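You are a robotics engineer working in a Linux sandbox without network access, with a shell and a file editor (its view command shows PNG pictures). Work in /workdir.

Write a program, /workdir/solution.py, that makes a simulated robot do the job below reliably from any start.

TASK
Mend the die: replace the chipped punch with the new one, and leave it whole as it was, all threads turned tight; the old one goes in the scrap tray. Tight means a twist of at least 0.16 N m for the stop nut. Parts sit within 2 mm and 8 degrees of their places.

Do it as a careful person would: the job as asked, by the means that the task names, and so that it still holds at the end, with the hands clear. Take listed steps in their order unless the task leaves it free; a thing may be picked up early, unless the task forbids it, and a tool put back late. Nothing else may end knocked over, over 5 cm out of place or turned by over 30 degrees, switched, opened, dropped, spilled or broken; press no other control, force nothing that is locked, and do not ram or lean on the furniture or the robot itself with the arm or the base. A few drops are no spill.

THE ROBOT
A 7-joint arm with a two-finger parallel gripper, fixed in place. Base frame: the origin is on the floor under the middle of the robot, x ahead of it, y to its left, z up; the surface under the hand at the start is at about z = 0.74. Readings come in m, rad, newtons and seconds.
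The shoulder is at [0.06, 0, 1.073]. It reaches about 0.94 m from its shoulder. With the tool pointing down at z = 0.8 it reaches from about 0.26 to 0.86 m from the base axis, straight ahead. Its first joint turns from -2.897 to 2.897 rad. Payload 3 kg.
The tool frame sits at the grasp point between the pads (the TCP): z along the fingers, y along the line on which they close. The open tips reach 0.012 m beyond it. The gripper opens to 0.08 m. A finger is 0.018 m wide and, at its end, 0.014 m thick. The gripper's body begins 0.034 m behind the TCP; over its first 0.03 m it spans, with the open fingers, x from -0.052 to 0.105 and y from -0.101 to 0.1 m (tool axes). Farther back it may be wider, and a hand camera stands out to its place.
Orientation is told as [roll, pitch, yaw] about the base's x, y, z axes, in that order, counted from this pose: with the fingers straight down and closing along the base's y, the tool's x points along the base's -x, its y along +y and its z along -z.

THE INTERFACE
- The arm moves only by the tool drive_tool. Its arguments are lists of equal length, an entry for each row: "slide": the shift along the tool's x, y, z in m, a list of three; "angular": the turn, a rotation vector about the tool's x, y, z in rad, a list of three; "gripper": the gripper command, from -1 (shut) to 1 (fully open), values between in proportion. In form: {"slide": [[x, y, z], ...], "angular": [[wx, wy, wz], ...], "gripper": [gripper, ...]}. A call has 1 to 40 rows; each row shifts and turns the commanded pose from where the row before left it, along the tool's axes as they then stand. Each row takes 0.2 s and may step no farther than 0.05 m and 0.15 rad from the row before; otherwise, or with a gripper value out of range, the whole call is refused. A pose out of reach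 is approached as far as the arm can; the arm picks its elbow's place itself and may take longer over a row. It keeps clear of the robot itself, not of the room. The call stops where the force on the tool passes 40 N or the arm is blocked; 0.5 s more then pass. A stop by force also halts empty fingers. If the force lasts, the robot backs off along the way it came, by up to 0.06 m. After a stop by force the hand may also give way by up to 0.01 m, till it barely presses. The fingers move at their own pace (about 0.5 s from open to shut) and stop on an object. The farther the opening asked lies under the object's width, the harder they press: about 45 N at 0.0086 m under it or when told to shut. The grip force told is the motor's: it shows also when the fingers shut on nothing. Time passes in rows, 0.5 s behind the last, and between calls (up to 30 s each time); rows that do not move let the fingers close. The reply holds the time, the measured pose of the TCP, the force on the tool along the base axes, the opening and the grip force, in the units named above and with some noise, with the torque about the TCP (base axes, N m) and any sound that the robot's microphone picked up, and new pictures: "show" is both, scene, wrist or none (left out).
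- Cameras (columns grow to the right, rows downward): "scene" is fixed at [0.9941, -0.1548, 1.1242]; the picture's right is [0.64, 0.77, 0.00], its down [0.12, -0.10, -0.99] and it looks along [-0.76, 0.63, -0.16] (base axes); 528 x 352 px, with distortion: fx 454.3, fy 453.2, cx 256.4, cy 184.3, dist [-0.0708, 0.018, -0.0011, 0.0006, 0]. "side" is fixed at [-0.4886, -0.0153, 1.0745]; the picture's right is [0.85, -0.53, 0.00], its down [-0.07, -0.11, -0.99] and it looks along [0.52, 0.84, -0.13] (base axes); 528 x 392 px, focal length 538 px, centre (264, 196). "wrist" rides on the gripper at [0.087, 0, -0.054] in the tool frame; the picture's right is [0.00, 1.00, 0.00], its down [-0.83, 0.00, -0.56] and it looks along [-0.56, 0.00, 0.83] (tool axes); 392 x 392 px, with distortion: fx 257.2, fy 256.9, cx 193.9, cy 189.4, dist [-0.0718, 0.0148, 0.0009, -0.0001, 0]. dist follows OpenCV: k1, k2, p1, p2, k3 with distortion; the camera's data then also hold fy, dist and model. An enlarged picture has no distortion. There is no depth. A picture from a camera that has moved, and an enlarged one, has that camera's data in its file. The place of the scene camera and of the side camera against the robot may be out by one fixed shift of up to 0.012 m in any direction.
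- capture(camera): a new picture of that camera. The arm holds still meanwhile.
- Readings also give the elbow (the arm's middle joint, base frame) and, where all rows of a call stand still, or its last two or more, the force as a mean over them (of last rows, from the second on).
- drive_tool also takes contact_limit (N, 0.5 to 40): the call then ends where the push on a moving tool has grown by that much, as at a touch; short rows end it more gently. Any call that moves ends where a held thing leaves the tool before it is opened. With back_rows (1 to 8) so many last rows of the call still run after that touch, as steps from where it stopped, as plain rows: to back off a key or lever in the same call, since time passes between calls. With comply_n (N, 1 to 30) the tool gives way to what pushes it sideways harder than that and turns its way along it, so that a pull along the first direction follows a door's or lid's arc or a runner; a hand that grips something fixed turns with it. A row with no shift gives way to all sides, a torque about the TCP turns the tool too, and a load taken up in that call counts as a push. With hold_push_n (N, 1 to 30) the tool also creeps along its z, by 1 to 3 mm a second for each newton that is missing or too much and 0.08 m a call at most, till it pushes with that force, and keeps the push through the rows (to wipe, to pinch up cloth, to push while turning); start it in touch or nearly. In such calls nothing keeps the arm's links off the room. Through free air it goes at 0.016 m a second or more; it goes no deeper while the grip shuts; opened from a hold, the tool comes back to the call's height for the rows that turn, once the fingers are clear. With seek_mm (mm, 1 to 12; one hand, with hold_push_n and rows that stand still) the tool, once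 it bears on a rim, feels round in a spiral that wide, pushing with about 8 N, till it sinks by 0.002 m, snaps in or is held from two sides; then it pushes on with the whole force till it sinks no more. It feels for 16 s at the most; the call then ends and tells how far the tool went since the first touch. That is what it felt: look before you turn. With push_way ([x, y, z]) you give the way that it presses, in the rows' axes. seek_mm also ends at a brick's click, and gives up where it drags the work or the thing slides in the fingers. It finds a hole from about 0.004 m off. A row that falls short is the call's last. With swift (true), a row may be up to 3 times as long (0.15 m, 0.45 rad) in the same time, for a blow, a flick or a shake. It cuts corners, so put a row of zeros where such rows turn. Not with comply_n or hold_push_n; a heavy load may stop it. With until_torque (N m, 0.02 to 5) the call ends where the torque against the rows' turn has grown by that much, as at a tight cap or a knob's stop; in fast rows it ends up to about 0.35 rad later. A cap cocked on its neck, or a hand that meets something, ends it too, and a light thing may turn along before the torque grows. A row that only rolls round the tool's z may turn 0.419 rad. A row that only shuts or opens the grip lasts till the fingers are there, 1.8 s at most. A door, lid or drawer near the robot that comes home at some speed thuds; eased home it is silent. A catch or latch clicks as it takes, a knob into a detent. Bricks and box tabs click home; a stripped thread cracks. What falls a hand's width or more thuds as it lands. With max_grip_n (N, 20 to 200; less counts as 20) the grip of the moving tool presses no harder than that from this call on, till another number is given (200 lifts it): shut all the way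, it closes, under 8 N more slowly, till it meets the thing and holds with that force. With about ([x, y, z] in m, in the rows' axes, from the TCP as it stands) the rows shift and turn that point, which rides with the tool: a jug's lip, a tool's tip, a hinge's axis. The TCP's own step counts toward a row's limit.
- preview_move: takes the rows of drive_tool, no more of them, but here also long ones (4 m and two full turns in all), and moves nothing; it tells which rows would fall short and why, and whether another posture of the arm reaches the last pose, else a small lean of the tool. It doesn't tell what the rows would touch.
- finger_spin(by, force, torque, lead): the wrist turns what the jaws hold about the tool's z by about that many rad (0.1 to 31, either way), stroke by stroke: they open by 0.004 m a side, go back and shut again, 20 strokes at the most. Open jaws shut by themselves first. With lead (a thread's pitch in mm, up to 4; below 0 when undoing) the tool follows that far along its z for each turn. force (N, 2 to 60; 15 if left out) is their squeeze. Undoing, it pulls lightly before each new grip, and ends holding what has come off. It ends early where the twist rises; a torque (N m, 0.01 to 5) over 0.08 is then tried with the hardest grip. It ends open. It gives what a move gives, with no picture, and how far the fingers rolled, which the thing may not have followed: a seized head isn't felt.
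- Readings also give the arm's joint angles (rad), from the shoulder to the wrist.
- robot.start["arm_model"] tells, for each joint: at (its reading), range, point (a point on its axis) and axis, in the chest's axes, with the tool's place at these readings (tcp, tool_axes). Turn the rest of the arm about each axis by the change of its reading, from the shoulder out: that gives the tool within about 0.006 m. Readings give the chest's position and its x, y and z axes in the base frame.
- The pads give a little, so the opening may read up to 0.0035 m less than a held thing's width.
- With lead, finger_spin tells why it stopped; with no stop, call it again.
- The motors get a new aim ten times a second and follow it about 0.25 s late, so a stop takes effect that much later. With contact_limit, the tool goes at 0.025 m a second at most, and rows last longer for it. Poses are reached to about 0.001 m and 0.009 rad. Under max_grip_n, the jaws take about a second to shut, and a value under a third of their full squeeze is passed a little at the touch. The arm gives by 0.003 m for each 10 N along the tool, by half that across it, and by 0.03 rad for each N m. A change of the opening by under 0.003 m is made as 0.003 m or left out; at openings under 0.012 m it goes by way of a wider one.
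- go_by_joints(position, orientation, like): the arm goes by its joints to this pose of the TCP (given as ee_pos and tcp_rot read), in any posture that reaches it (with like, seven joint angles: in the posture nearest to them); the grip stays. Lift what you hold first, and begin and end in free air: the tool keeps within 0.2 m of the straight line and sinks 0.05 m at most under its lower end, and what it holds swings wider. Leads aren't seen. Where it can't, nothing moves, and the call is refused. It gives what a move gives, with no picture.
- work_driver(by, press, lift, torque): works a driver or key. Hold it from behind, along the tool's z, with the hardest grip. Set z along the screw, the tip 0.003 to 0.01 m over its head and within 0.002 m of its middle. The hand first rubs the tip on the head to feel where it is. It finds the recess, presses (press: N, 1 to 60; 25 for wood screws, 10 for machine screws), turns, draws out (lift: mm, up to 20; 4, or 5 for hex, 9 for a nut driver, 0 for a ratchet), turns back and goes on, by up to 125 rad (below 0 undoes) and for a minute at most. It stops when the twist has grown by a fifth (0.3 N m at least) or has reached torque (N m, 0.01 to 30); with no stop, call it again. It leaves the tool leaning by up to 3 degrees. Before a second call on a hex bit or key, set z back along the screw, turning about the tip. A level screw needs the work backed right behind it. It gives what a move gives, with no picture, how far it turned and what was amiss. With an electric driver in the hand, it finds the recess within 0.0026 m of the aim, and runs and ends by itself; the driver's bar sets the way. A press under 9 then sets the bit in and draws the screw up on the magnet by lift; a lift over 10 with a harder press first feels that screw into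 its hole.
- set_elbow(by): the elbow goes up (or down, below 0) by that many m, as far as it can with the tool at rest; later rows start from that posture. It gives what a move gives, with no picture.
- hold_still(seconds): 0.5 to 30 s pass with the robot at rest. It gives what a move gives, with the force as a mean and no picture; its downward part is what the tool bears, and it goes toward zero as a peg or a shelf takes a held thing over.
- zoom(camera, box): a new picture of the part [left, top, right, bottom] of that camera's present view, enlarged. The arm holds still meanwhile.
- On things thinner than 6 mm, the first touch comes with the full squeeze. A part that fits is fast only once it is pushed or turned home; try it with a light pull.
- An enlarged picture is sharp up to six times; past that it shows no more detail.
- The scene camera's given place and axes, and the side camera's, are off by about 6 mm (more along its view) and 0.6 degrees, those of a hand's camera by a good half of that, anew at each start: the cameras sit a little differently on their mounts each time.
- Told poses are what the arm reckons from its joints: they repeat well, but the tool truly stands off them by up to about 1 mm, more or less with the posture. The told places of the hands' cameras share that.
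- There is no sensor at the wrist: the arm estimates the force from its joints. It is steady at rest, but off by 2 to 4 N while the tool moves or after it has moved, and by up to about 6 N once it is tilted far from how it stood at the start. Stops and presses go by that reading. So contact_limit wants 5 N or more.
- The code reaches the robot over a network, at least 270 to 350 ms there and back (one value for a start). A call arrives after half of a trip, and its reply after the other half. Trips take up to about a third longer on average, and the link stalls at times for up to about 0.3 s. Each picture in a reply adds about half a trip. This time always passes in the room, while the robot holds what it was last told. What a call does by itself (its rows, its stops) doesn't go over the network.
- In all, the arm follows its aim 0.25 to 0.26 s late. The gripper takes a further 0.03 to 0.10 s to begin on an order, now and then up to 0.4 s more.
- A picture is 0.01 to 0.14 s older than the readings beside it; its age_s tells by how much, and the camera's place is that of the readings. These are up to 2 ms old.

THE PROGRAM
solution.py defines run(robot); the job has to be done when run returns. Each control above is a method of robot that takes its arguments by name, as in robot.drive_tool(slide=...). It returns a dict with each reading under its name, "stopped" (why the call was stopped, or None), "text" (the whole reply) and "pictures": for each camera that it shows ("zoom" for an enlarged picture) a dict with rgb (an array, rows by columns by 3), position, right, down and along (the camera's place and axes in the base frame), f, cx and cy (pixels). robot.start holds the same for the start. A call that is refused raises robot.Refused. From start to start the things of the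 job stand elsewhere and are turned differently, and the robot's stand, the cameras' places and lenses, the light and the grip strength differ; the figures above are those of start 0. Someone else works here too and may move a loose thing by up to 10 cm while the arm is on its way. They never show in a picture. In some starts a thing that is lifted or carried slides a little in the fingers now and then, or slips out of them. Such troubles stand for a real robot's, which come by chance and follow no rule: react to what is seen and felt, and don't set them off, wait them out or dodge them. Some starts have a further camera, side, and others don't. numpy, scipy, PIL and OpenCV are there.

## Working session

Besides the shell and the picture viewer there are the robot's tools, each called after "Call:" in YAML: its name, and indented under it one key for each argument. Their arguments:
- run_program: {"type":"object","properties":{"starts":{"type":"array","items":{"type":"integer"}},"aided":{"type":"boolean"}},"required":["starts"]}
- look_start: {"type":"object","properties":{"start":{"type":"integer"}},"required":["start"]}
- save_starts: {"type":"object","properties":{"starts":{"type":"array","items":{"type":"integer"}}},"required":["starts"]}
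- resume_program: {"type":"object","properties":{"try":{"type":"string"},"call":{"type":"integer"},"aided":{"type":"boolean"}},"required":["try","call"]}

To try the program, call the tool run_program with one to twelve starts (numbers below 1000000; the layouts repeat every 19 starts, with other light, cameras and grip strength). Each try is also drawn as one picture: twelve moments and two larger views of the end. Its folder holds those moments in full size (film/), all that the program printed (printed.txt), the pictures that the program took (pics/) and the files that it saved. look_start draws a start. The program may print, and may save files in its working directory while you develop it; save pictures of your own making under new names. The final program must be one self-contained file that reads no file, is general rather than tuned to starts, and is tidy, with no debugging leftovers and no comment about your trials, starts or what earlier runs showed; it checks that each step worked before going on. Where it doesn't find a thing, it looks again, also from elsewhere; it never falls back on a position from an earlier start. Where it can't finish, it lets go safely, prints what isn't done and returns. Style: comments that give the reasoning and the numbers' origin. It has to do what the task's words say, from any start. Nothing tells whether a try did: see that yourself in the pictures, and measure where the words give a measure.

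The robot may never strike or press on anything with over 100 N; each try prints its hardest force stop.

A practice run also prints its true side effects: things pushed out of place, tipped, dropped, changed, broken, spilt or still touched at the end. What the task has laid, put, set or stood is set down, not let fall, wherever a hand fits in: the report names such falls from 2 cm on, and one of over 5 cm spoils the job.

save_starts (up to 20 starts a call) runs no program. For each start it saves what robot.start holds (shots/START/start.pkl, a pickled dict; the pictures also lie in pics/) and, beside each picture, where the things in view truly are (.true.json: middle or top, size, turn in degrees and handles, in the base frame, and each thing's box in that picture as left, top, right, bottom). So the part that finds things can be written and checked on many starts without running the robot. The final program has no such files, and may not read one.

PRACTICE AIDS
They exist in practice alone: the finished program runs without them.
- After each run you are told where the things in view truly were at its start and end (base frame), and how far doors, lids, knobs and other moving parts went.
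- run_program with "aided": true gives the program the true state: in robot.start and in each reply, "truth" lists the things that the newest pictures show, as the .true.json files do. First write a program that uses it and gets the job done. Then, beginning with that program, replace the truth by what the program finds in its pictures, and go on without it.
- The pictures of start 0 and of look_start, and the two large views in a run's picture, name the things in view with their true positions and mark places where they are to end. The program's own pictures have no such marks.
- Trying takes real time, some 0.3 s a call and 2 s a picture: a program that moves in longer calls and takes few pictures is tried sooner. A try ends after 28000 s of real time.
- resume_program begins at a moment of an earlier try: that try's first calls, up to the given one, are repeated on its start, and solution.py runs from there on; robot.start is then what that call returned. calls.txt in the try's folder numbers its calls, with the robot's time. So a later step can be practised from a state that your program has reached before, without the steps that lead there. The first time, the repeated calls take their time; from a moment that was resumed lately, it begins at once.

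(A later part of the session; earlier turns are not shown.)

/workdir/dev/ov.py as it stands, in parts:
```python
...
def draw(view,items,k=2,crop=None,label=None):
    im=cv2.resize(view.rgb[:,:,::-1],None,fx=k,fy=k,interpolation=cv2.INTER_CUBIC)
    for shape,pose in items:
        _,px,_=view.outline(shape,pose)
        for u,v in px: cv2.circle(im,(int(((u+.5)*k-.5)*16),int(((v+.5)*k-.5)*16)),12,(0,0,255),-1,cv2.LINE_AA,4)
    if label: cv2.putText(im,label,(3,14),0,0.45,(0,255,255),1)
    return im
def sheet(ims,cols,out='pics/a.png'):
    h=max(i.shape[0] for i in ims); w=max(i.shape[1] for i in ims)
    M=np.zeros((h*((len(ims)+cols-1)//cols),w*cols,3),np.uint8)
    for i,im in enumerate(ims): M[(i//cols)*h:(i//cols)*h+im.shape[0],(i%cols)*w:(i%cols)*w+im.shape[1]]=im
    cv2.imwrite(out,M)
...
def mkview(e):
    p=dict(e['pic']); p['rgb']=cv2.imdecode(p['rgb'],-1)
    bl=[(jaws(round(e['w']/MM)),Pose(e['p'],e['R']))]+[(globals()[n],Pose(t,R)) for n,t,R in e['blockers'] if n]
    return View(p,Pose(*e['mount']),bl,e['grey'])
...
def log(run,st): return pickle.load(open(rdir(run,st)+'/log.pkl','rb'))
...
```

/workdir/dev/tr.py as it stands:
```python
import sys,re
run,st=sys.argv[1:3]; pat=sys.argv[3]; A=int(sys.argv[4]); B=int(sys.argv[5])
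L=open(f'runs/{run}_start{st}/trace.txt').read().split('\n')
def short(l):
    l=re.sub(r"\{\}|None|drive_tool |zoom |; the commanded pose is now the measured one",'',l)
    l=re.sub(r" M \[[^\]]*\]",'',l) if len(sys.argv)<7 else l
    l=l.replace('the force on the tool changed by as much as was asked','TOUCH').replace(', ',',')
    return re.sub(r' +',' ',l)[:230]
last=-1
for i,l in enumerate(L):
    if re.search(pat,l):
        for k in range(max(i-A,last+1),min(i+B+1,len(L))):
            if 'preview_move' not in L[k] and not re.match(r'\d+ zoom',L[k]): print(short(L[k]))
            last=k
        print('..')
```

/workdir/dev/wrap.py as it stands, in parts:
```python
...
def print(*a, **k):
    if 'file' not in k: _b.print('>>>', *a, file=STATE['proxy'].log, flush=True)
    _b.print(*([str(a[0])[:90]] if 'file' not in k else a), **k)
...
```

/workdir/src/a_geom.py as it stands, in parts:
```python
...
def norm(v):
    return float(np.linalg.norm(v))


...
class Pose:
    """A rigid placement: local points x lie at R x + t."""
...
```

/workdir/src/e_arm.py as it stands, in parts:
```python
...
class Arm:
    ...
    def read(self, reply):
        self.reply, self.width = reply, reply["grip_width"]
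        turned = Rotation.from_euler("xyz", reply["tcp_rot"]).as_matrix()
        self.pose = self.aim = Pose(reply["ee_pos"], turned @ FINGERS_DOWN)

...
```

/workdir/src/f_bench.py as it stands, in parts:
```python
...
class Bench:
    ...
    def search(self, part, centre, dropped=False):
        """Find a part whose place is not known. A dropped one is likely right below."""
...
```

Call:
run_program:
  starts: [58,59,60,61,62,63,65,66,67,68,69,70]

```text
start 58: the program ran to its end; ended at 1318 s after 406 calls; force stops 0; side effects: none; picture: runs/018_start58/film.png
truly, at the start (base frame, m): die ring middle [0.659, 0.21, 0.769], turned -90.0 degrees; die spring middle [0.659, 0.262, 0.778], turned -90.0 degrees; die spring middle [0.659, 0.158, 0.778], turned -90.0 degrees; punch plate middle [0.66, 0.21, 0.803], turned -90.0 degrees; punch middle [0.752, 0.316, 0.758], turned 132.0 degrees; backing pad middle [0.66, 0.21, 0.824], turned -90.0 degrees; shank plate middle [0.66, 0.21, 0.847], turned -90.0 degrees; stop nut middle [0.659, 0.262, 0.847], turned -90.0 degrees; stop nut middle [0.66, 0.158, 0.847], turned -90.0 degrees; chipped punch middle [0.66, 0.21, 0.804], turned -90.0 degrees; die scrap top [0.679, -0.125, 0.744], turned -90.0 degrees
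truly, at the end (base frame, m): die ring middle [0.659, 0.21, 0.769], turned -90.0 degrees; die spring middle [0.66, 0.262, 0.778], turned -90.0 degrees; die spring middle [0.66, 0.158, 0.778], turned -90.0 degrees; punch plate middle [0.66, 0.21, 0.803], turned -90.0 degrees; punch middle [0.66, 0.21, 0.804], turned 102.0 degrees; backing pad middle [0.66, 0.21, 0.824], turned -29.0 degrees; shank plate middle [0.66, 0.21, 0.847], turned -90.0 degrees; stop nut middle [0.659, 0.262, 0.847], turned 80.0 degrees; stop nut middle [0.659, 0.158, 0.847], turned 84.0 degrees; chipped punch middle [0.679, -0.125, 0.762], turned -53.0 degrees; die scrap top [0.68, -0.125, 0.744], turned -90.0 degrees; punch stand middle [0.76, 0.02, 0.751], turned -90.0 degrees; die leaflet middle [0.915, 0.192, 0.873], turned -88.0 degrees; scrap tray middle [0.68, -0.125, 0.755], turned -90.0 degrees
left nut: twist 0.252 N m at a grip of 42.5 N
right nut: twist 0.128 N m at a grip of 41.6 N
right nut: twist 0.357 N m at a grip of 42.0 N
The die is mended.

start 59: the program ran to its end; ended at 1242 s after 378 calls; force stops 0; side effects: none; picture: runs/018_start59/film.png
truly, at the start (base frame, m): die ring middle [0.659, 0.41, 0.769], turned -90.0 degrees; die spring middle [0.659, 0.462, 0.778], turned -90.0 degrees; die spring middle [0.659, 0.358, 0.778], turned -90.0 degrees; punch plate middle [0.66, 0.41, 0.803], turned -90.0 degrees; punch middle [0.788, 0.329, 0.758], turned -145.0 degrees; backing pad middle [0.66, 0.41, 0.824], turned -90.0 degrees; shank plate middle [0.66, 0.41, 0.847], turned -90.0 degrees; stop nut middle [0.659, 0.462, 0.847], turned -90.0 degrees; stop nut middle [0.659, 0.358, 0.847], turned -90.0 degrees; chipped punch middle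 [0.66, 0.41, 0.804], turned -90.0 degrees; die scrap top [0.679, 0.075, 0.744], turned -90.0 degrees; scrap tray middle [0.679, 0.075, 0.755], turned -90.0 degrees
truly, at the end (base frame, m): die ring middle [0.659, 0.41, 0.769], turned -90.0 degrees; die spring middle [0.66, 0.462, 0.778], turned -90.0 degrees; die spring middle [0.66, 0.358, 0.778], turned -90.0 degrees; punch plate middle [0.66, 0.41, 0.803], turned -90.0 degrees; backing pad middle [0.66, 0.41, 0.824], turned -90.0 degrees; shank plate middle [0.66, 0.41, 0.847], turned -90.0 degrees; stop nut middle [0.66, 0.462, 0.847], turned 93.0 degrees; stop nut middle [0.659, 0.358, 0.847], turned 81.0 degrees; chipped punch middle [0.679, 0.076, 0.762], turned -53.0 degrees; punch stand middle [0.76, 0.22, 0.751], turned -90.0 degrees; die leaflet middle [0.933, 0.428, 0.873], turned -86.0 degrees; scrap tray middle [0.68, 0.075, 0.755], turned -90.0 degrees
shank plate: the spot for it is not bare
left nut: twist 0.271 N m at a grip of 35.6 N
right nut: twist 0.366 N m at a grip of 35.8 N
The die is mended.

start 60: the program ran to its end; ended at 1454 s after 426 calls; force stops 0; side effects: none; picture: runs/018_start60/film.png
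truly, at the start (base frame, m): die ring middle [0.65, -0.353, 0.769], turned -135.0 degrees; die spring middle [0.687, -0.317, 0.778], turned -135.0 degrees; die spring middle [0.613, -0.39, 0.778], turned -135.0 degrees; punch plate middle [0.65, -0.353, 0.803], turned -135.0 degrees; punch middle [0.491, -0.442, 0.758], turned 7.0 degrees; backing pad middle [0.65, -0.353, 0.824], turned -135.0 degrees; shank plate middle [0.65, -0.353, 0.847], turned -135.0 degrees; stop nut middle [0.687, -0.317, 0.847], turned -135.0 degrees; stop nut middle [0.613, -0.39, 0.847], turned -135.0 degrees; chipped punch middle [0.65, -0.353, 0.804], turned -135.0 degrees; die scrap top [0.427, -0.604, 0.744], turned -135.0 degrees
truly, at the end (base frame, m): die ring middle [0.65, -0.353, 0.769], turned -135.0 degrees; die spring middle [0.687, -0.317, 0.778], turned -135.0 degrees; die spring middle [0.613, -0.39, 0.778], turned -135.0 degrees; punch plate middle [0.65, -0.353, 0.803], turned -135.0 degrees; punch middle [0.65, -0.354, 0.804], turned 36.0 degrees; backing pad middle [0.65, -0.354, 0.824], turned 155.0 degrees; shank plate middle [0.651, -0.354, 0.847], turned -135.0 degrees; stop nut middle [0.687, -0.317, 0.847], turned -151.0 degrees; stop nut middle [0.613, -0.39, 0.847], turned -136.0 degrees; chipped punch middle [0.427, -0.605, 0.762], turned -163.0 degrees; die scrap top [0.427, -0.604, 0.744], turned -135.0 degrees; punch stand middle [0.586, -0.558, 0.751], turned -135.0 degrees; die leaflet middle [0.76, -0.62, 0.873], turned -128.0 degrees; scrap tray middle [0.427, -0.604, 0.755], turned -135.0 degrees
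new punch: stopped in row 8: the held thing left the tool; the commanded pose is now the m
left nut: stopped in row 5: the held thing left the tool; the commanded pose is now the me
left nut: twist 0.313 N m at a grip of 44.1 N
right nut: twist 0.222 N m at a grip of 44.0 N
The die is mended.

start 61: the program ran to its end; ended at 1456 s after 439 calls; force stops 0; side effects: none; picture: runs/018_start61/film.png
truly, at the start (base frame, m): die ring middle [0.609, 0.46, 0.769], turned -90.0 degrees; die spring middle [0.609, 0.512, 0.778], turned -90.0 degrees; die spring middle [0.609, 0.408, 0.778], turned -90.0 degrees; punch plate middle [0.61, 0.46, 0.803], turned -90.0 degrees; punch middle [0.724, 0.26, 0.751], turned -76.0 degrees; backing pad middle [0.61, 0.46, 0.824], turned -90.0 degrees; shank plate middle [0.61, 0.46, 0.847], turned -90.0 degrees; stop nut middle [0.609, 0.512, 0.847], turned -90.0 degrees; stop nut middle [0.609, 0.408, 0.847], turned -90.0 degrees; chipped punch middle [0.61, 0.46, 0.804], turned -90.0 degrees; die scrap top [0.629, 0.125, 0.744], turned -90.0 degrees
truly, at the end (base frame, m): die ring middle [0.609, 0.46, 0.769], turned -90.0 degrees; die spring middle [0.61, 0.512, 0.778], turned -90.0 degrees; die spring middle [0.61, 0.408, 0.778], turned -90.0 degrees; punch plate middle [0.609, 0.46, 0.803], turned -90.0 degrees; punch middle [0.61, 0.46, 0.804], turned -111.0 degrees; shank plate middle [0.61, 0.46, 0.847], turned -90.0 degrees; stop nut middle [0.61, 0.512, 0.847], turned -112.0 degrees; stop nut middle [0.609, 0.408, 0.847], turned 89.0 degrees; die scrap top [0.63, 0.125, 0.744], turned -90.0 degrees; punch stand middle [0.66, 0.263, 0.751], turned -75.0 degrees; die leaflet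 middle [0.886, 0.501, 0.873], turned -94.0 degrees; scrap tray middle [0.63, 0.125, 0.755], turned -90.0 degrees
new punch: it is not where it should be
new punch: it is not where it should be
left nut: twist 0.372 N m at a grip of 38.4 N
right nut: twist 0.259 N m at a grip of 37.9 N
The die is mended.

start 62: the program ran to its end; ended at 1233 s after 362 calls; force stops 0; side effects: none; picture: runs/018_start62/film.png
truly, at the start (base frame, m): die ring middle [0.659, 0.41, 0.769], turned -90.0 degrees; die spring middle [0.659, 0.462, 0.778], turned -90.0 degrees; die spring middle [0.659, 0.358, 0.778], turned -90.0 degrees; punch plate middle [0.66, 0.41, 0.803], turned -90.0 degrees; punch middle [0.711, 0.365, 0.758], turned -63.0 degrees; backing pad middle [0.66, 0.41, 0.824], turned -90.0 degrees; shank plate middle [0.66, 0.41, 0.847], turned -90.0 degrees; stop nut middle [0.659, 0.462, 0.847], turned -90.0 degrees; stop nut middle [0.659, 0.358, 0.847], turned -90.0 degrees; chipped punch middle [0.66, 0.41, 0.804], turned -90.0 degrees; die scrap top [0.641, 0.242, 0.744], turned -14.0 degrees; scrap tray middle [0.641, 0.242, 0.755], turned -14.0 degrees
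truly, at the end (base frame, m): die ring middle [0.659, 0.41, 0.769], turned -90.0 degrees; die spring middle [0.66, 0.462, 0.778], turned -90.0 degrees; die spring middle [0.66, 0.358, 0.778], turned -90.0 degrees; punch plate middle [0.66, 0.41, 0.803], turned -90.0 degrees; punch middle [0.66, 0.41, 0.804], turned -18.0 degrees; backing pad middle [0.66, 0.41, 0.824], turned -30.0 degrees; shank plate middle [0.66, 0.41, 0.847], turned -90.0 degrees; stop nut middle [0.659, 0.462, 0.847], turned 92.0 degrees; stop nut middle [0.659, 0.358, 0.847], turned 81.0 degrees; chipped punch middle [0.642, 0.242, 0.762], turned -67.0 degrees; die scrap top [0.641, 0.242, 0.744], turned -14.0 degrees; scrap tray middle [0.641, 0.242, 0.755], turned -14.0 degrees; die leaflet middle [0.897, 0.36, 0.873], turned -90.0 degrees; punch stand middle [0.76, 0.22, 0.751], turned -90.0 degrees
left nut: twist 0.210 N m at a grip of 43.1 N
right nut: twist 0.263 N m at a grip of 43.4 N
The die is mended.

start 63: the program ran to its end; ended at 1234 s after 362 calls; force stops 0; side effects: none; picture: runs/018_start63/film.png
truly, at the start (base frame, m): die ring middle [0.459, 0.615, 0.769], turned -45.0 degrees; die spring middle [0.422, 0.652, 0.778], turned -45.0 degrees; die spring middle [0.496, 0.578, 0.778], turned -45.0 degrees; punch plate middle [0.459, 0.615, 0.803], turned -45.0 degrees; punch middle [0.648, 0.47, 0.758], turned -62.0 degrees; backing pad middle [0.459, 0.615, 0.824], turned -45.0 degrees; shank plate middle [0.459, 0.615, 0.847], turned -45.0 degrees; stop nut middle [0.422, 0.652, 0.847], turned -45.0 degrees; stop nut middle [0.496, 0.578, 0.847], turned -45.0 degrees; chipped punch middle [0.459, 0.615, 0.804], turned -45.0 degrees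; die scrap top [0.71, 0.392, 0.744], turned -45.0 degrees
truly, at the end (base frame, m): die ring middle [0.459, 0.615, 0.769], turned -45.0 degrees; die spring middle [0.423, 0.652, 0.778], turned -45.0 degrees; die spring middle [0.496, 0.578, 0.778], turned -45.0 degrees; punch plate middle [0.459, 0.615, 0.803], turned -45.0 degrees; punch middle [0.46, 0.614, 0.804], turned -31.0 degrees; backing pad middle [0.46, 0.614, 0.824], turned -105.0 degrees; shank plate middle [0.46, 0.615, 0.847], turned -45.0 degrees; stop nut middle [0.422, 0.652, 0.847], turned 122.0 degrees; stop nut middle [0.496, 0.578, 0.847], turned 131.0 degrees; chipped punch middle [0.71, 0.392, 0.762], turned -74.0 degrees; die scrap top [0.71, 0.392, 0.744], turned -45.0 degrees; die leaflet middle [0.502, 0.825, 0.873], turned -45.0 degrees; punch stand middle [0.664, 0.551, 0.751], turned -45.0 degrees; scrap tray middle [0.71, 0.392, 0.755], turned -45.0 degrees
left nut: twist 0.254 N m at a grip of 42.9 N
right nut: twist 0.285 N m at a grip of 43.6 N
The die is mended.

start 65: the program ran to its end; ended at 1236 s after 374 calls; force stops 0; side effects: none; picture: runs/018_start65/film.png
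truly, at the start (base frame, m): die ring middle [0.659, 0.21, 0.769], turned -90.0 degrees; die spring middle [0.659, 0.262, 0.778], turned -90.0 degrees; die spring middle [0.659, 0.158, 0.778], turned -90.0 degrees; punch plate middle [0.659, 0.21, 0.803], turned -90.0 degrees; punch middle [0.732, 0.353, 0.758], turned -97.0 degrees; backing pad middle [0.659, 0.21, 0.824], turned -90.0 degrees; shank plate middle [0.659, 0.21, 0.847], turned -90.0 degrees; stop nut middle [0.659, 0.262, 0.847], turned -90.0 degrees; stop nut middle [0.659, 0.158, 0.847], turned -90.0 degrees; chipped punch middle [0.659, 0.21, 0.804], turned -90.0 degrees; die scrap top [0.68, -0.125, 0.744], turned -90.0 degrees
truly, at the end (base frame, m): die ring middle [0.659, 0.21, 0.769], turned -90.0 degrees; die spring middle [0.659, 0.262, 0.778], turned -90.0 degrees; die spring middle [0.66, 0.158, 0.778], turned -90.0 degrees; punch plate middle [0.66, 0.21, 0.803], turned -90.0 degrees; backing pad middle [0.66, 0.21, 0.824], turned -90.0 degrees; shank plate middle [0.66, 0.211, 0.847], turned -90.0 degrees; stop nut middle [0.659, 0.262, 0.847], turned 94.0 degrees; stop nut middle [0.659, 0.158, 0.847], turned 85.0 degrees; chipped punch middle [0.679, -0.126, 0.762], turned -117.0 degrees; die scrap top [0.68, -0.125, 0.744], turned -90.0 degrees; die leaflet middle [0.899, 0.227, 0.873], turned -91.0 degrees; punch stand middle [0.759, 0.02, 0.751], turned -90.0 degrees; scrap tray middle [0.68, -0.125, 0.755], turned -90.0 degrees
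left nut: twist 0.253 N m at a grip of 40.1 N
right nut: twist 0.384 N m at a grip of 40.2 N
The die is mended.

start 66: the program ran to its end; ended at 1291 s after 374 calls; force stops 0; side effects: none; picture: runs/018_start66/film.png
truly, at the start (base frame, m): die ring middle [0.759, 0.31, 0.769], turned -90.0 degrees; die spring middle [0.759, 0.362, 0.778], turned -90.0 degrees; die spring middle [0.759, 0.258, 0.778], turned -90.0 degrees; punch plate middle [0.76, 0.31, 0.803], turned -90.0 degrees; punch middle [0.654, 0.196, 0.758], turned 157.0 degrees; backing pad middle [0.76, 0.31, 0.824], turned -90.0 degrees; shank plate middle [0.76, 0.31, 0.847], turned -90.0 degrees; stop nut middle [0.76, 0.362, 0.847], turned -90.0 degrees; stop nut middle [0.76, 0.258, 0.847], turned -90.0 degrees; chipped punch middle [0.76, 0.31, 0.804], turned -90.0 degrees; die scrap top [0.779, -0.025, 0.744], turned -90.0 degrees; scrap tray middle [0.779, -0.025, 0.755], turned -90.0 degrees
truly, at the end (base frame, m): die ring middle [0.759, 0.31, 0.769], turned -90.0 degrees; die spring middle [0.76, 0.362, 0.778], turned -90.0 degrees; die spring middle [0.76, 0.258, 0.778], turned -90.0 degrees; punch plate middle [0.76, 0.31, 0.803], turned -90.0 degrees; punch middle [0.76, 0.31, 0.804], turned -173.0 degrees; backing pad middle [0.76, 0.31, 0.824], turned -90.0 degrees; shank plate middle [0.76, 0.31, 0.847], turned -90.0 degrees; stop nut middle [0.759, 0.362, 0.847], turned -116.0 degrees; stop nut middle [0.759, 0.258, 0.847], turned 90.0 degrees; chipped punch middle [0.78, -0.025, 0.762], turned -122.0 degrees; punch stand middle [0.86, 0.12, 0.751], turned -90.0 degrees; die leaflet middle [1.033, 0.224, 0.873], turned -96.0 degrees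; scrap tray middle [0.78, -0.025, 0.755], turned -90.0 degrees
left nut: twist 0.301 N m at a grip of 37.8 N
right nut: twist 0.310 N m at a grip of 37.9 N
The die is mended.

start 67: the program ran to its end; ended at 1242 s after 374 calls; force stops 0; side effects: none; picture: runs/018_start67/film.png
truly, at the start (base frame, m): die ring middle [0.609, 0.36, 0.769], turned -90.0 degrees; die spring middle [0.609, 0.412, 0.778], turned -90.0 degrees; die spring middle [0.609, 0.308, 0.778], turned -90.0 degrees; punch plate middle [0.609, 0.36, 0.803], turned -90.0 degrees; punch middle [0.707, 0.357, 0.758], turned 60.0 degrees; backing pad middle [0.609, 0.36, 0.824], turned -90.0 degrees; shank plate middle [0.609, 0.36, 0.847], turned -90.0 degrees; stop nut middle [0.609, 0.412, 0.847], turned -90.0 degrees; stop nut middle [0.609, 0.308, 0.847], turned -90.0 degrees; chipped punch middle [0.609, 0.36, 0.804], turned -90.0 degrees; die scrap top [0.629, 0.025, 0.744], turned -90.0 degrees; scrap tray middle [0.629, 0.025, 0.755], turned -90.0 degrees
truly, at the end (base frame, m): die ring middle [0.609, 0.36, 0.769], turned -90.0 degrees; die spring middle [0.609, 0.412, 0.778], turned -90.0 degrees; die spring middle [0.609, 0.308, 0.778], turned -90.0 degrees; punch plate middle [0.609, 0.36, 0.803], turned -90.0 degrees; punch middle [0.609, 0.361, 0.804], turned 30.0 degrees; backing pad middle [0.609, 0.361, 0.824], turned -90.0 degrees; shank plate middle [0.61, 0.36, 0.847], turned -90.0 degrees; stop nut middle [0.609, 0.412, 0.847], turned 88.0 degrees; stop nut middle [0.609, 0.308, 0.847], turned 95.0 degrees; chipped punch middle [0.629, 0.025, 0.762], turned -118.0 degrees; die scrap top [0.63, 0.025, 0.744], turned -90.0 degrees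; punch stand middle [0.709, 0.17, 0.751], turned -90.0 degrees; die leaflet middle [0.862, 0.262, 0.873], turned -94.0 degrees; scrap tray middle [0.63, 0.025, 0.755], turned -90.0 degrees
left nut: twist 0.275 N m at a grip of 38.2 N
right nut: twist 0.265 N m at a grip of 37.7 N
The die is mended.

start 68: the program ran to its end; ended at 1314 s after 395 calls; force stops 0; side effects: none; picture: runs/018_start68/film.png
truly, at the start (base frame, m): die ring middle [0.66, -0.09, 0.769], turned -90.0 degrees; die spring middle [0.66, -0.038, 0.778], turned -90.0 degrees; die spring middle [0.66, -0.142, 0.778], turned -90.0 degrees; punch plate middle [0.66, -0.09, 0.803], turned -90.0 degrees; punch middle [0.685, 0.014, 0.758], turned 103.0 degrees; backing pad middle [0.66, -0.09, 0.824], turned -90.0 degrees; shank plate middle [0.66, -0.09, 0.847], turned -90.0 degrees; stop nut middle [0.66, -0.038, 0.847], turned -90.0 degrees; stop nut middle [0.66, -0.142, 0.847], turned -90.0 degrees; chipped punch middle [0.66, -0.09, 0.804], turned -90.0 degrees; die scrap top [0.68, -0.425, 0.744], turned -90.0 degrees
truly, at the end (base frame, m): die ring middle [0.66, -0.09, 0.769], turned -90.0 degrees; die spring middle [0.66, -0.038, 0.778], turned -90.0 degrees; die spring middle [0.66, -0.142, 0.778], turned -90.0 degrees; punch plate middle [0.66, -0.09, 0.803], turned -90.0 degrees; punch middle [0.66, -0.09, 0.804], turned 58.0 degrees; backing pad middle [0.66, -0.09, 0.824], turned -90.0 degrees; shank plate middle [0.66, -0.09, 0.847], turned -90.0 degrees; stop nut middle [0.66, -0.038, 0.847], turned -84.0 degrees; stop nut middle [0.66, -0.142, 0.847], turned 75.0 degrees; chipped punch middle [0.68, -0.426, 0.762], turned -125.0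 degrees; die scrap top [0.68, -0.425, 0.744], turned -90.0 degrees; punch stand middle [0.76, -0.28, 0.751], turned -90.0 degrees; die leaflet middle [0.942, -0.098, 0.873], turned -88.0 degrees; scrap tray middle [0.68, -0.425, 0.755], turned -90.0 degrees
shank plate: stopped in row 7: the held thing left the tool; the commanded pose is now the
left nut: twist 0.326 N m at a grip of 41.8 N
right nut: twist 0.310 N m at a grip of 42.2 N
The die is mended.

start 69: the program ran to its end; ended at 1292 s after 375 calls; force stops 0; side effects: none; picture: runs/018_start69/film.png
truly, at the start (base frame, m): die ring middle [0.65, -0.495, 0.769], turned -135.0 degrees; die spring middle [0.687, -0.458, 0.778], turned -135.0 degrees; die spring middle [0.613, -0.531, 0.778], turned -135.0 degrees; punch plate middle [0.65, -0.495, 0.803], turned -135.0 degrees; punch middle [0.551, -0.507, 0.758], turned 6.0 degrees; backing pad middle [0.65, -0.495, 0.824], turned -135.0 degrees; shank plate middle [0.65, -0.495, 0.847], turned -135.0 degrees; stop nut middle [0.687, -0.458, 0.847], turned -135.0 degrees; stop nut middle [0.613, -0.531, 0.847], turned -135.0 degrees; chipped punch middle [0.65, -0.495, 0.804], turned -135.0 degrees; die scrap top [0.427, -0.746, 0.744], turned -135.0 degrees
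truly, at the end (base frame, m): die ring middle [0.65, -0.495, 0.769], turned -135.0 degrees; die spring middle [0.687, -0.458, 0.778], turned -135.0 degrees; die spring middle [0.613, -0.531, 0.778], turned -135.0 degrees; punch plate middle [0.65, -0.495, 0.803], turned -135.0 degrees; punch middle [0.651, -0.495, 0.804], turned -39.0 degrees; backing pad middle [0.651, -0.495, 0.824], turned -135.0 degrees; shank plate middle [0.65, -0.495, 0.847], turned -135.0 degrees; stop nut middle [0.687, -0.458, 0.847], turned -175.0 degrees; stop nut middle [0.613, -0.531, 0.847], turned -167.0 degrees; chipped punch middle [0.421, -0.742, 0.762], turned 176.0 degrees; die scrap top [0.427, -0.746, 0.744], turned -135.0 degrees; punch stand middle [0.587, -0.7, 0.751], turned -135.0 degrees; die leaflet middle [0.858, -0.677, 0.873], turned -134.0 degrees; scrap tray middle [0.427, -0.746, 0.755], turned -135.0 degrees
left nut: twist 0.251 N m at a grip of 41.8 N
right nut: twist 0.259 N m at a grip of 41.9 N
The die is mended.

start 70: the program ran to its end; ended at 1299 s after 375 calls; force stops 0; side effects: none; picture: runs/018_start70/film.png
truly, at the start (base frame, m): die ring middle [0.659, 0.11, 0.769], turned -90.0 degrees; die spring middle [0.659, 0.162, 0.778], turned -90.0 degrees; die spring middle [0.659, 0.058, 0.778], turned -90.0 degrees; punch plate middle [0.66, 0.11, 0.803], turned -90.0 degrees; punch middle [0.748, 0.253, 0.758], turned -1.0 degrees; backing pad middle [0.66, 0.11, 0.824], turned -90.0 degrees; shank plate middle [0.66, 0.11, 0.847], turned -90.0 degrees; stop nut middle [0.66, 0.162, 0.847], turned -90.0 degrees; stop nut middle [0.66, 0.058, 0.847], turned -90.0 degrees; chipped punch middle [0.66, 0.11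, 0.804], turned -90.0 degrees; die scrap top [0.679, -0.225, 0.744], turned -90.0 degrees
truly, at the end (base frame, m): die ring middle [0.659, 0.11, 0.769], turned -90.0 degrees; die spring middle [0.66, 0.162, 0.778], turned -90.0 degrees; die spring middle [0.66, 0.058, 0.778], turned -90.0 degrees; punch plate middle [0.66, 0.11, 0.803], turned -90.0 degrees; punch middle [0.66, 0.11, 0.804], turned 29.0 degrees; backing pad middle [0.66, 0.11, 0.824], turned -150.0 degrees; shank plate middle [0.66, 0.11, 0.847], turned -90.0 degrees; stop nut middle [0.66, 0.162, 0.847], turned 85.0 degrees; stop nut middle [0.659, 0.058, 0.847], turned 78.0 degrees; chipped punch middle [0.681, -0.225, 0.762], turned -125.0 degrees; die scrap top [0.68, -0.225, 0.744], turned -90.0 degrees; punch stand middle [0.76, -0.08, 0.751], turned -90.0 degrees; die leaflet middle [0.945, 0.14, 0.873], turned -92.0 degrees; scrap tray middle [0.68, -0.225, 0.755], turned -90.0 degrees
left nut: twist 0.255 N m at a grip of 45.1 N
right nut: twist 0.199 N m at a grip of 45.3 N
The die is mended.
```

```bash
cd /workdir && ls runs/018_start58; python - <<'E'
import re,numpy as np
np.set_printoptions(precision=2,suppress=True,linewidth=200)
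for st in (58,59,65,70,62):
    L=[l for l in open(f'runs/018_start{st}/trace.txt') if 'torque/twist' in l]
    M=np.array([eval(re.search(r' M (\[.*?\])',l).group(1)) for l in L]); F=np.array([eval(re.search(r' F (\[.*?\])',l).group(1)) for l in L])
    for i in range(0,len(M),12): print(st,'free  ' if i%24==0 else 'loaded',M[i:i+12,2],M[i:i+12,2].mean().round(3),M[i:i+12,2].std().round(3),F[i:i+12].mean(0))
E
```

```text
calls.txt
film
film.png
log.pkl
pics
printed.txt
snaps.pkl
solution.py
state.pkl
trace.txt
58 free   [ 0.04 -0.11 -0.14 -0.19 -0.03  0.04  0.09  0.1   0.    0.05  0.08  0.06] -0.001 0.092 [0.05 1.31 0.28]
58 loaded [0.12 0.16 0.25 0.32 0.44 0.47 0.43 0.28 0.22 0.12 0.11 0.09] 0.251 0.133 [-0.18  0.67 -0.1 ]
58 free   [ 0.2   0.08  0.08  0.07  0.15  0.1   0.13  0.07  0.16  0.06 -0.01  0.03] 0.093 0.056 [-0.38  1.39  0.38]
58 loaded [0.14 0.12 0.16 0.11 0.18 0.08 0.15 0.28 0.39 0.37 0.36 0.31] 0.221 0.108 [-0.24  1.02  0.17]
58 free   [ 0.3   0.25  0.13  0.1   0.05  0.04  0.07 -0.04  0.08  0.08  0.04  0.01] 0.093 0.092 [-0.19  1.18  0.37]
58 loaded [0.54 0.54 0.46 0.32 0.28 0.33 0.41 0.46 0.59 0.53 0.48 0.45] 0.449 0.094 [0.52 1.11 0.08]
59 free   [0.1  0.11 0.12 0.11 0.13 0.05 0.04 0.08 0.14 0.13 0.04 0.06] 0.093 0.035 [1.62 0.17 0.28]
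59 loaded [0.41 0.31 0.3  0.35 0.48 0.52 0.47 0.51 0.36 0.23 0.19 0.23] 0.363 0.11 [ 1.57 -0.29  0.06]
59 free   [-0.02  0.03  0.02 -0.06 -0.05 -0.01  0.03  0.11  0.06  0.09  0.06  0.01] 0.023 0.05 [1.14 0.39 0.49]
59 loaded [0.36 0.31 0.34 0.3  0.32 0.41 0.52 0.54 0.5  0.48 0.32 0.26] 0.388 0.093 [ 1.82 -0.84  0.25]
65 free   [-0.08 -0.03 -0.02 -0.02 -0.04 -0.03  0.01  0.03  0.06  0.06  0.11  0.08] 0.011 0.055 [-1.02 -0.12  0.66]
65 loaded [0.37 0.22 0.2  0.15 0.07 0.13 0.22 0.37 0.41 0.41 0.31 0.3 ] 0.263 0.11 [-1.08 -0.08  0.39]
65 free   [-0.1  -0.12 -0.07 -0.1  -0.11 -0.16 -0.14 -0.1  -0.08 -0.09 -0.09 -0.1 ] -0.105 0.024 [-1.27 -0.19  0.98]
65 loaded [0.33 0.27 0.28 0.25 0.15 0.19 0.25 0.32 0.4  0.31 0.27 0.33] 0.279 0.064 [-1.54 -0.5   0.44]
70 free   [-0.12 -0.11 -0.09 -0.06 -0.03 -0.05 -0.1  -0.13 -0.11 -0.09 -0.08 -0.01] -0.082 0.036 [-0.28  1.28  0.39]
70 loaded [0.25 0.17 0.15 0.12 0.06 0.04 0.15 0.2  0.28 0.29 0.23 0.14] 0.173 0.077 [-0.72 -0.31  0.36]
70 free   [-0.03  0.01  0.02  0.02  0.    0.01  0.03  0.08  0.07  0.11  0.09  0.07] 0.04 0.041 [-1.69  0.79  0.73]
70 loaded [0.29 0.21 0.06 0.01 0.1  0.19 0.31 0.44 0.36 0.32 0.31 0.27] 0.239 0.123 [-0.38  1.06  0.58]
62 free   [-0.03  0.04 -0.03  0.23  0.12  0.04  0.2  -0.11  0.14 -0.04  0.09  0.02] 0.056 0.099 [1.06 0.12 0.41]
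62 loaded [-0.02  0.13  0.19  0.53  0.52  0.46  0.38  0.14  0.25  0.34  0.28 -0.01] 0.266 0.18 [ 0.36 -0.14  0.49]
62 free   [ 0.06 -0.16  0.04  0.13  0.14  0.08  0.04  0.15  0.1  -0.01  0.02 -0.18] 0.034 0.103 [ 0.41 -0.24  1.07]
62 loaded [0.28 0.11 0.06 0.09 0.16 0.35 0.47 0.54 0.31 0.49 0.46 0.25] 0.298 0.161 [ 0.73 -0.24  0.85]
```

View /workdir/runs/018_start60/film.png

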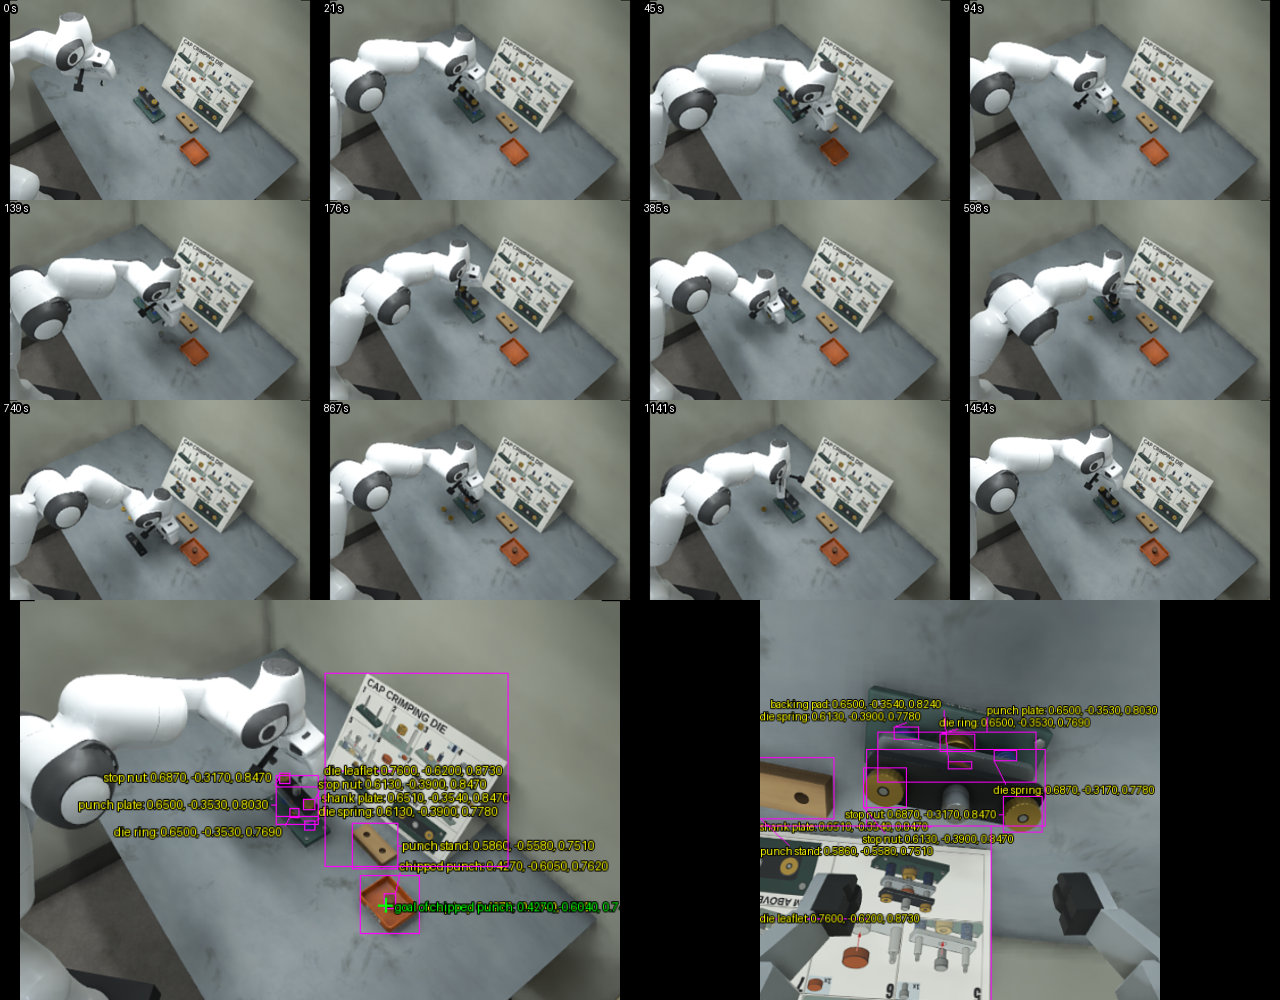

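```bash
cd /workdir && cat runs/018_*/trace.txt | grep -oE "\{'[a-zA-Z ]+':" | sort | uniq -c | sort -rn | head -20; for s in 60 61 68; do echo == $s; grep -E "fit (examine|see )|>>>|^---|left the" runs/018_start$s/trace.txt | sed 's/  */ /g' | cut -c1-125 | grep -B2 -A5 ">>> .*\(left the\|not where\)" | grep -v "^--$"| grep -v ">>> .*left the"; done
```

```text
    145 {'fingers rolled':
    145 {'by':
      2 {'the tool went since the first touch':
== 60
 fit see PUNCH 0.78 at [ 0.4912 -0.4422 0.7403] moved [-0.2 -0.1 -0. ] tilt 0.3 turn [ 0.3 0. -0. ]
194 drive_tool seat/take/rise/go {} t 743.9 [0.4921, -0.4425, 0.8079] [-0.002, 0.002, -0.789] F [-0.7, 0.0, -1.2] M [0.17, -0
 fit examine PUNCH 0.81 at [ 0.4918 -0.4416 0.7399] moved [-0.3 0.9 6.1] tilt 0.2 turn [ 0.2 0.1 -0. ]
 fit examine PUNCH 0.34 at [ 0.4983 -0.4479 0.7691] moved [ 6.2 -5.4 -0.7] tilt 178.1 turn [-1.9 0.2 -0. ]
 fit examine PUNCH 0.48 at [ 0.5139 -0.4724 0.7453] moved [ 9.2 -42.5 -4.3] tilt 76.4 turn [100.7 -4.4 -18.5]
 fit see PUNCH 0.80 at [ 0.4914 -0.4418 0.7403] moved [-0.4 -0.1 0.4] tilt 0.3 turn [ 0.3 0.1 -0. ]
 fit see PUNCH 0.81 at [ 0.6501 -0.3541 0.7865] moved [ 0.2 -0.5 0.7] tilt 0.1 turn [-0.1 0.2 0. ]
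 fit see NUT 0.82 at [ 0.5714 -0.2749 0.7402] moved [-0. -0.1 -0.3] tilt 0.5 turn [ 0.2 0.4 -0. ]
278 drive_tool seat/take/rise/go {} t 889.7 [0.5716, -0.2753, 0.7722] [-0.004, -0.002, -0.784] F [-1.0, 0.4, -1.5] M [0.16, -
 fit examine NUT 0.79 at [ 0.5811 -0.263 0.7402] moved [ 9.5 12.3 -5.1] tilt 0.9 turn [-0.9 -0.2 0. ]
 fit examine NUT 0.66 at [ 0.5807 -0.2629 0.7552] moved [ 9.1 12.4 -3.2] tilt 176.3 turn [-3.3 1.6 0. ]
 fit examine NUT 0.52 at [ 0.5887 -0.2674 0.7471] moved [12.5 3.3 -4. ] tilt 77.2 turn [ 73.7 -5. -12.8]
 fit see NUT 0.85 at [ 0.5812 -0.2631 0.7401] moved [ 0. -0.1 -0.1] tilt 0.4 turn [-0.4 0.1 0. ]
 fit see NUT 0.83 at [ 0.687 -0.3165 0.8488] moved [0.2 0.1 0.7] tilt 0.5 turn [-0.6 0.1 0. ]
== 61
 fit see PUNCH 0.73 at [0.7094 0.2521 0.7485] moved [-0. -0. -0.1] tilt 76.7 turn [ 0.2 0.1 -0. ]
 fit see PUNCH 0.46 at [0.4159 0.4585 0.7544] moved [-5.5 -1.7 0.6] tilt 88.1 turn [-1.2 -1.9 0. ]
>>> new punch: it is not where it should be
 fit examine PUNCH 0.33 at [0.4278 0.4617 0.733 ] moved [-10.7 1.8 -1.3] tilt 2.3 turn [-2.3 -0.7 -0. ]
 fit examine PUNCH 0.35 at [0.4324 0.4636 0.7581] moved [ -6.2 3.7 -12.1] tilt 179.1 turn [ 0.9 0.2 -0. ]
 fit examine PUNCH 0.64 at [0.4165 0.459 0.7527] moved [-22.1 -18.8 2.6] tilt 77.2 turn [-89.5 -4.7 15.5]
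 fit examine PUNCH 0.50 at [0.422 0.4639 0.7372] moved [-16.6 -3. 1.5] tilt 55.0 turn [-53.2 23.9 60.9]
 fit see PUNCH 0.59 at [0.4187 0.4585 0.7488] moved [ 2.1 -0.5 -3.9] tilt 77.4 turn [ 0. 0.3 -0. ]
>>> new punch: it is not where it should be
 fit examine PUNCH 0.33 at [0.425 0.4491 0.7323] moved [-13.1 -10.2 -1.9] tilt 2.0 turn [ 1. -1.7 0. ]
 fit examine PUNCH 0.31 at [0.445 0.4618 0.7638] moved [ 6.9 2.5 -6.4] tilt 176.6 turn [-3.3 -0.7 0. ]
 fit examine PUNCH 0.64 at [0.4179 0.4603 0.7489] moved [-20.2 -16.8 -1.2] tilt 76.4 turn [-88.7 -5.3 16.1]
 fit examine PUNCH 0.48 at [0.4201 0.4567 0.7625] moved [-18. -9.6 26.8] tilt 124.0 turn [-110.5 68.6 32.6]
 fit see PUNCH 0.65 at [0.4188 0.46 0.7488] moved [ 0.9 -0.3 -0.1] tilt 76.6 turn [-0. 0.2 0. ]
== 68
 fit see PLATE 0.85 at [ 0.5497 -0.2295 0.7406] moved [ 0.4 -0.1 0.2] tilt 0.1 turn [-0.1 0. -0. ]
226 drive_tool seat/take/rise/go {} t 716.5 [0.5505, -0.2291, 0.7925] [0.002, 0.002, 0.002] F [0.8, 1.2, -4.0] M [0.16, 0.01,
 fit examine PLATE 0.88 at [ 0.5492 -0.2292 0.741 ] moved [-1.3 -0.1 5.6] tilt 0.5 turn [-0.4 0.2 0.2]
 fit see PLATE 0.84 at [ 0.5493 -0.2295 0.7403] moved [ 0.1 -0.3 -0.7] tilt 0.0 turn [-0. -0. -0.1]
 fit see PLATE 0.84 at [ 0.6601 -0.0898 0.8302] moved [ 0.5 -0.2 0.2] tilt 0.2 turn [-0.3 0. -0. ]
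--- step screw the left nut tight
 fit see NUT 0.84 at [ 0.5497 -0.0903 0.7404] moved [ 0. -0.1 -0.1] tilt 0.6 turn [ 0.5 0.3 -0. ]
```

```bash
cd /workdir && cat > dev/stats.py <<'E'
import re,sys,glob,collections,numpy as np
R=collections.defaultdict(list)
for run in sys.argv[1:]:
  for d in sorted(glob.glob(f'runs/{run}_start*')):
    st=d.split('start')[1]
    for l in open(d+'/trace.txt'):
        m=re.match(r'\s+fit (\w+) (\w+) ([\d.]+) at .* moved \[(.*?)\] tilt ([\d.]+) turn \[(.*?)\]',l)
        if m: R[m[1],m[2]].append((float(m[3]),np.linalg.norm(np.array(m[4].split(),float)),np.linalg.norm(np.array(m[6].split(),float)[:2]),st))
        if 'feel_in' in l: R['seek',''].append((0,0,0,st))
for k,v in sorted(R.items()):
    s=sorted(v); mv=sorted(v,key=lambda x:-x[1]); tv=sorted(v,key=lambda x:-x[2])
    print(*k,len(v),'low',[(a[0],a[3]) for a in s[:4]],'moved',[(round(float(a[1]),1),a[3]) for a in mv[:4]] if k[0].startswith(('see','sight')) else '', [(round(float(a[2]),1),a[3]) for a in tv[:3]] if k[0]=='see_hold' else '')
E
python dev/stats.py 018 | sed "s/'//g"
```

```text
check_spot TRAY 12 low [(0.91, 67), (0.92, 69), (0.92, 60), (0.93, 59)] moved  
examine NUT 3 low [(0.52, 60), (0.66, 60), (0.79, 60)] moved  
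examine PLATE 1 low [(0.88, 68)] moved  
examine PUNCH 59 low [(0.13, 60), (0.14, 60), (0.14, 60), (0.16, 60)] moved  
find_die WHOLE 12 low [(0.81, 67), (0.82, 62), (0.84, 59), (0.84, 61)] moved  
measure_die WHOLE 60 low [(0.78, 67), (0.79, 62), (0.79, 61), (0.81, 59)] moved  
onto_nut NUT 121 low [(0.8, 59), (0.81, 66), (0.81, 59), (0.81, 62)] moved  
see NUT 121 low [(0.79, 67), (0.79, 67), (0.8, 61), (0.8, 62)] moved [(1.4, 60), (1.3, 70), (1.0, 65), (1.0, 69)] 
see PAD 48 low [(0.89, 67), (0.89, 60), (0.89, 67), (0.9, 61)] moved [(1.4, 69), (1.3, 63), (1.3, 67), (1.2, 69)] 
see PLATE 61 low [(0.79, 67), (0.8, 67), (0.8, 58), (0.8, 59)] moved [(1.4, 69), (0.9, 62), (0.9, 67), (0.8, 65)] 
see PUNCH 66 low [(0.46, 61), (0.59, 61), (0.65, 61), (0.7, 69)] moved [(5.8, 61), (4.5, 61), (3.5, 69), (1.9, 69)] 
see_hold NUT 145 low [(0.72, 62), (0.76, 63), (0.77, 61), (0.77, 67)] moved [(5.5, 68), (2.4, 68), (1.8, 60), (1.6, 60)] [(0.8, 69), (0.6, 61), (0.6, 67)]
see_hold PAD 72 low [(0.84, 58), (0.84, 60), (0.85, 62), (0.85, 61)] moved [(2.9, 60), (2.5, 68), (1.6, 58), (1.5, 65)] [(0.8, 60), (0.4, 58), (0.4, 65)]
see_hold PLATE 74 low [(0.78, 67), (0.79, 67), (0.8, 67), (0.81, 62)] moved [(1.1, 67), (1.1, 62), (1.0, 63), (0.9, 61)] [(0.8, 67), (0.6, 67), (0.5, 63)]
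see_hold PUNCH 79 low [(0.0, 62), (0.67, 61), (0.7, 59), (0.7, 61)] moved [(8.0, 62), (1.7, 70), (1.2, 65), (1.0, 67)] [(1.5, 60), (0.9, 61), (0.6, 60)]
seek  2 low [(0, 69), (0, 70)] moved [(0.0, 69), (0.0, 70)] 
sight_die FRAME 72 low [(0.72, 67), (0.73, 65), (0.73, 62), (0.73, 58)] moved [(0.9, 69), (0.9, 62), (0.8, 61), (0.8, 62)] 
spot_block STAND 67 low [(0.75, 59), (0.76, 69), (0.76, 67), (0.77, 68)] moved  
spot_block TRAY 33 low [(0.29, 61), (0.67, 60), (0.68, 58), (0.69, 58)] moved  
```

```bash
cd /workdir && for s in 60 68; do grep -E "fit see_hold|^---" runs/018_start$s/trace.txt | sed 's/  */ /g' | awk '/^---/{step=$0} /fit/{split($0,a,"moved \\["); split(a[2],b,"]"); n=split(b[1],c," "); d=sqrt(c[1]^2+c[2]^2+c[3]^2); if(d>1.5) print step, $0}' | cut -c1-150; done; python dev/tr.py 018 62 "see_hold PUNCH 0.00" 3 3; cat > dev/t12.py <<'E'
exec(open('dev/ov.py').read())
ims=[]
for st,cond in ((62,lambda e,f:e['tag']=='see_hold' and f[3]<.1),(61,lambda e,f:f[0]=='PUNCH' and f[3]<.7 and e['tag'] in('see','examine','see_hold'))):
  for e in log('018',st):
    if e['fits']:
        f=max(e['fits'],key=lambda f:f[3])
        if cond(e,f):
            v=mkview(e); ims.append(draw(v,[(globals()[f[0]],Pose(f[1],f[2]))],1,label=f"{st} {e['n']} {e['tag']} {f[3]:.2f}"))
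sheet(ims[:8],4)
E
python dev/t12.py
```

```text
--- step take off the left nut  fit see_hold NUT 0.79 at [ 0.6863 -0.3167 0.8539] moved [-0.2 0. -1.6] tilt 0.3 turn [0.3 0. 0. ]
--- step take off the backing pad  fit see_hold PAD 0.88 at [ 0.6711 -0.1768 0.7665] moved [ 0.1 -0. -2.9] tilt 0.9 turn [-0.8 -0. 0. ]
--- step screw the right nut tight  fit see_hold NUT 0.86 at [ 0.6226 -0.2247 0.7403] moved [1. 1.5 0.2] tilt 0.2 turn [ 0.1 -0.1 0. ]
--- step take off the left nut  fit see_hold NUT 0.83 at [ 0.6589 -0.0376 0.8532] moved [-0.4 -0.7 -5.4] tilt 0.4 turn [0.4 0. 0. ]
--- step take off the right nut  fit see_hold NUT 0.85 at [ 0.5501 -0.0195 0.7677] moved [-0.1 0.1 -2.4] tilt 0.2 turn [0.4 0.2 0. ]
--- step fit the backing pad  fit see_hold PAD 0.88 at [0.5508 0.0505 0.9093] moved [ 0.7 -0.1 -2.4] tilt 0.1 turn [0.1 0.1 0. ]
169 _run_code/seat/take/lower {'contact_limit': 10} t 617.6 [0.7112,0.3649,0.7779] [-0.002,-0.002,-0.271] F [-0.4,0.4,0.7] w 0.0378 0.1 
170 _run_code/seat/take/grip {'max_grip_n': 40} t 619.1 [0.7112,0.3649,0.7778] [-0.002,-0.002,-0.271] F [-0.4,0.6,0.6] w 0.0248 43.2 
 fit see_hold PUNCH 0.00 at [0.7114 0.3641 0.7328] moved [ 0. 0. -8.] tilt 0.0 turn [0. 0. 0.]
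172 seat/take/rise/go t 622.0 [0.711,0.3654,0.8079] [-0.002,-0.002,-0.271] F [-0.6,-1.5,-2.2] w 0.0248 42.6 
173 seat/take/rise/go t 624.1 [0.7108,0.3647,0.9246] [-0.004,-0.002,-0.271] F [-0.1,-0.4,-0.3] w 0.0248 43.0 
..
```

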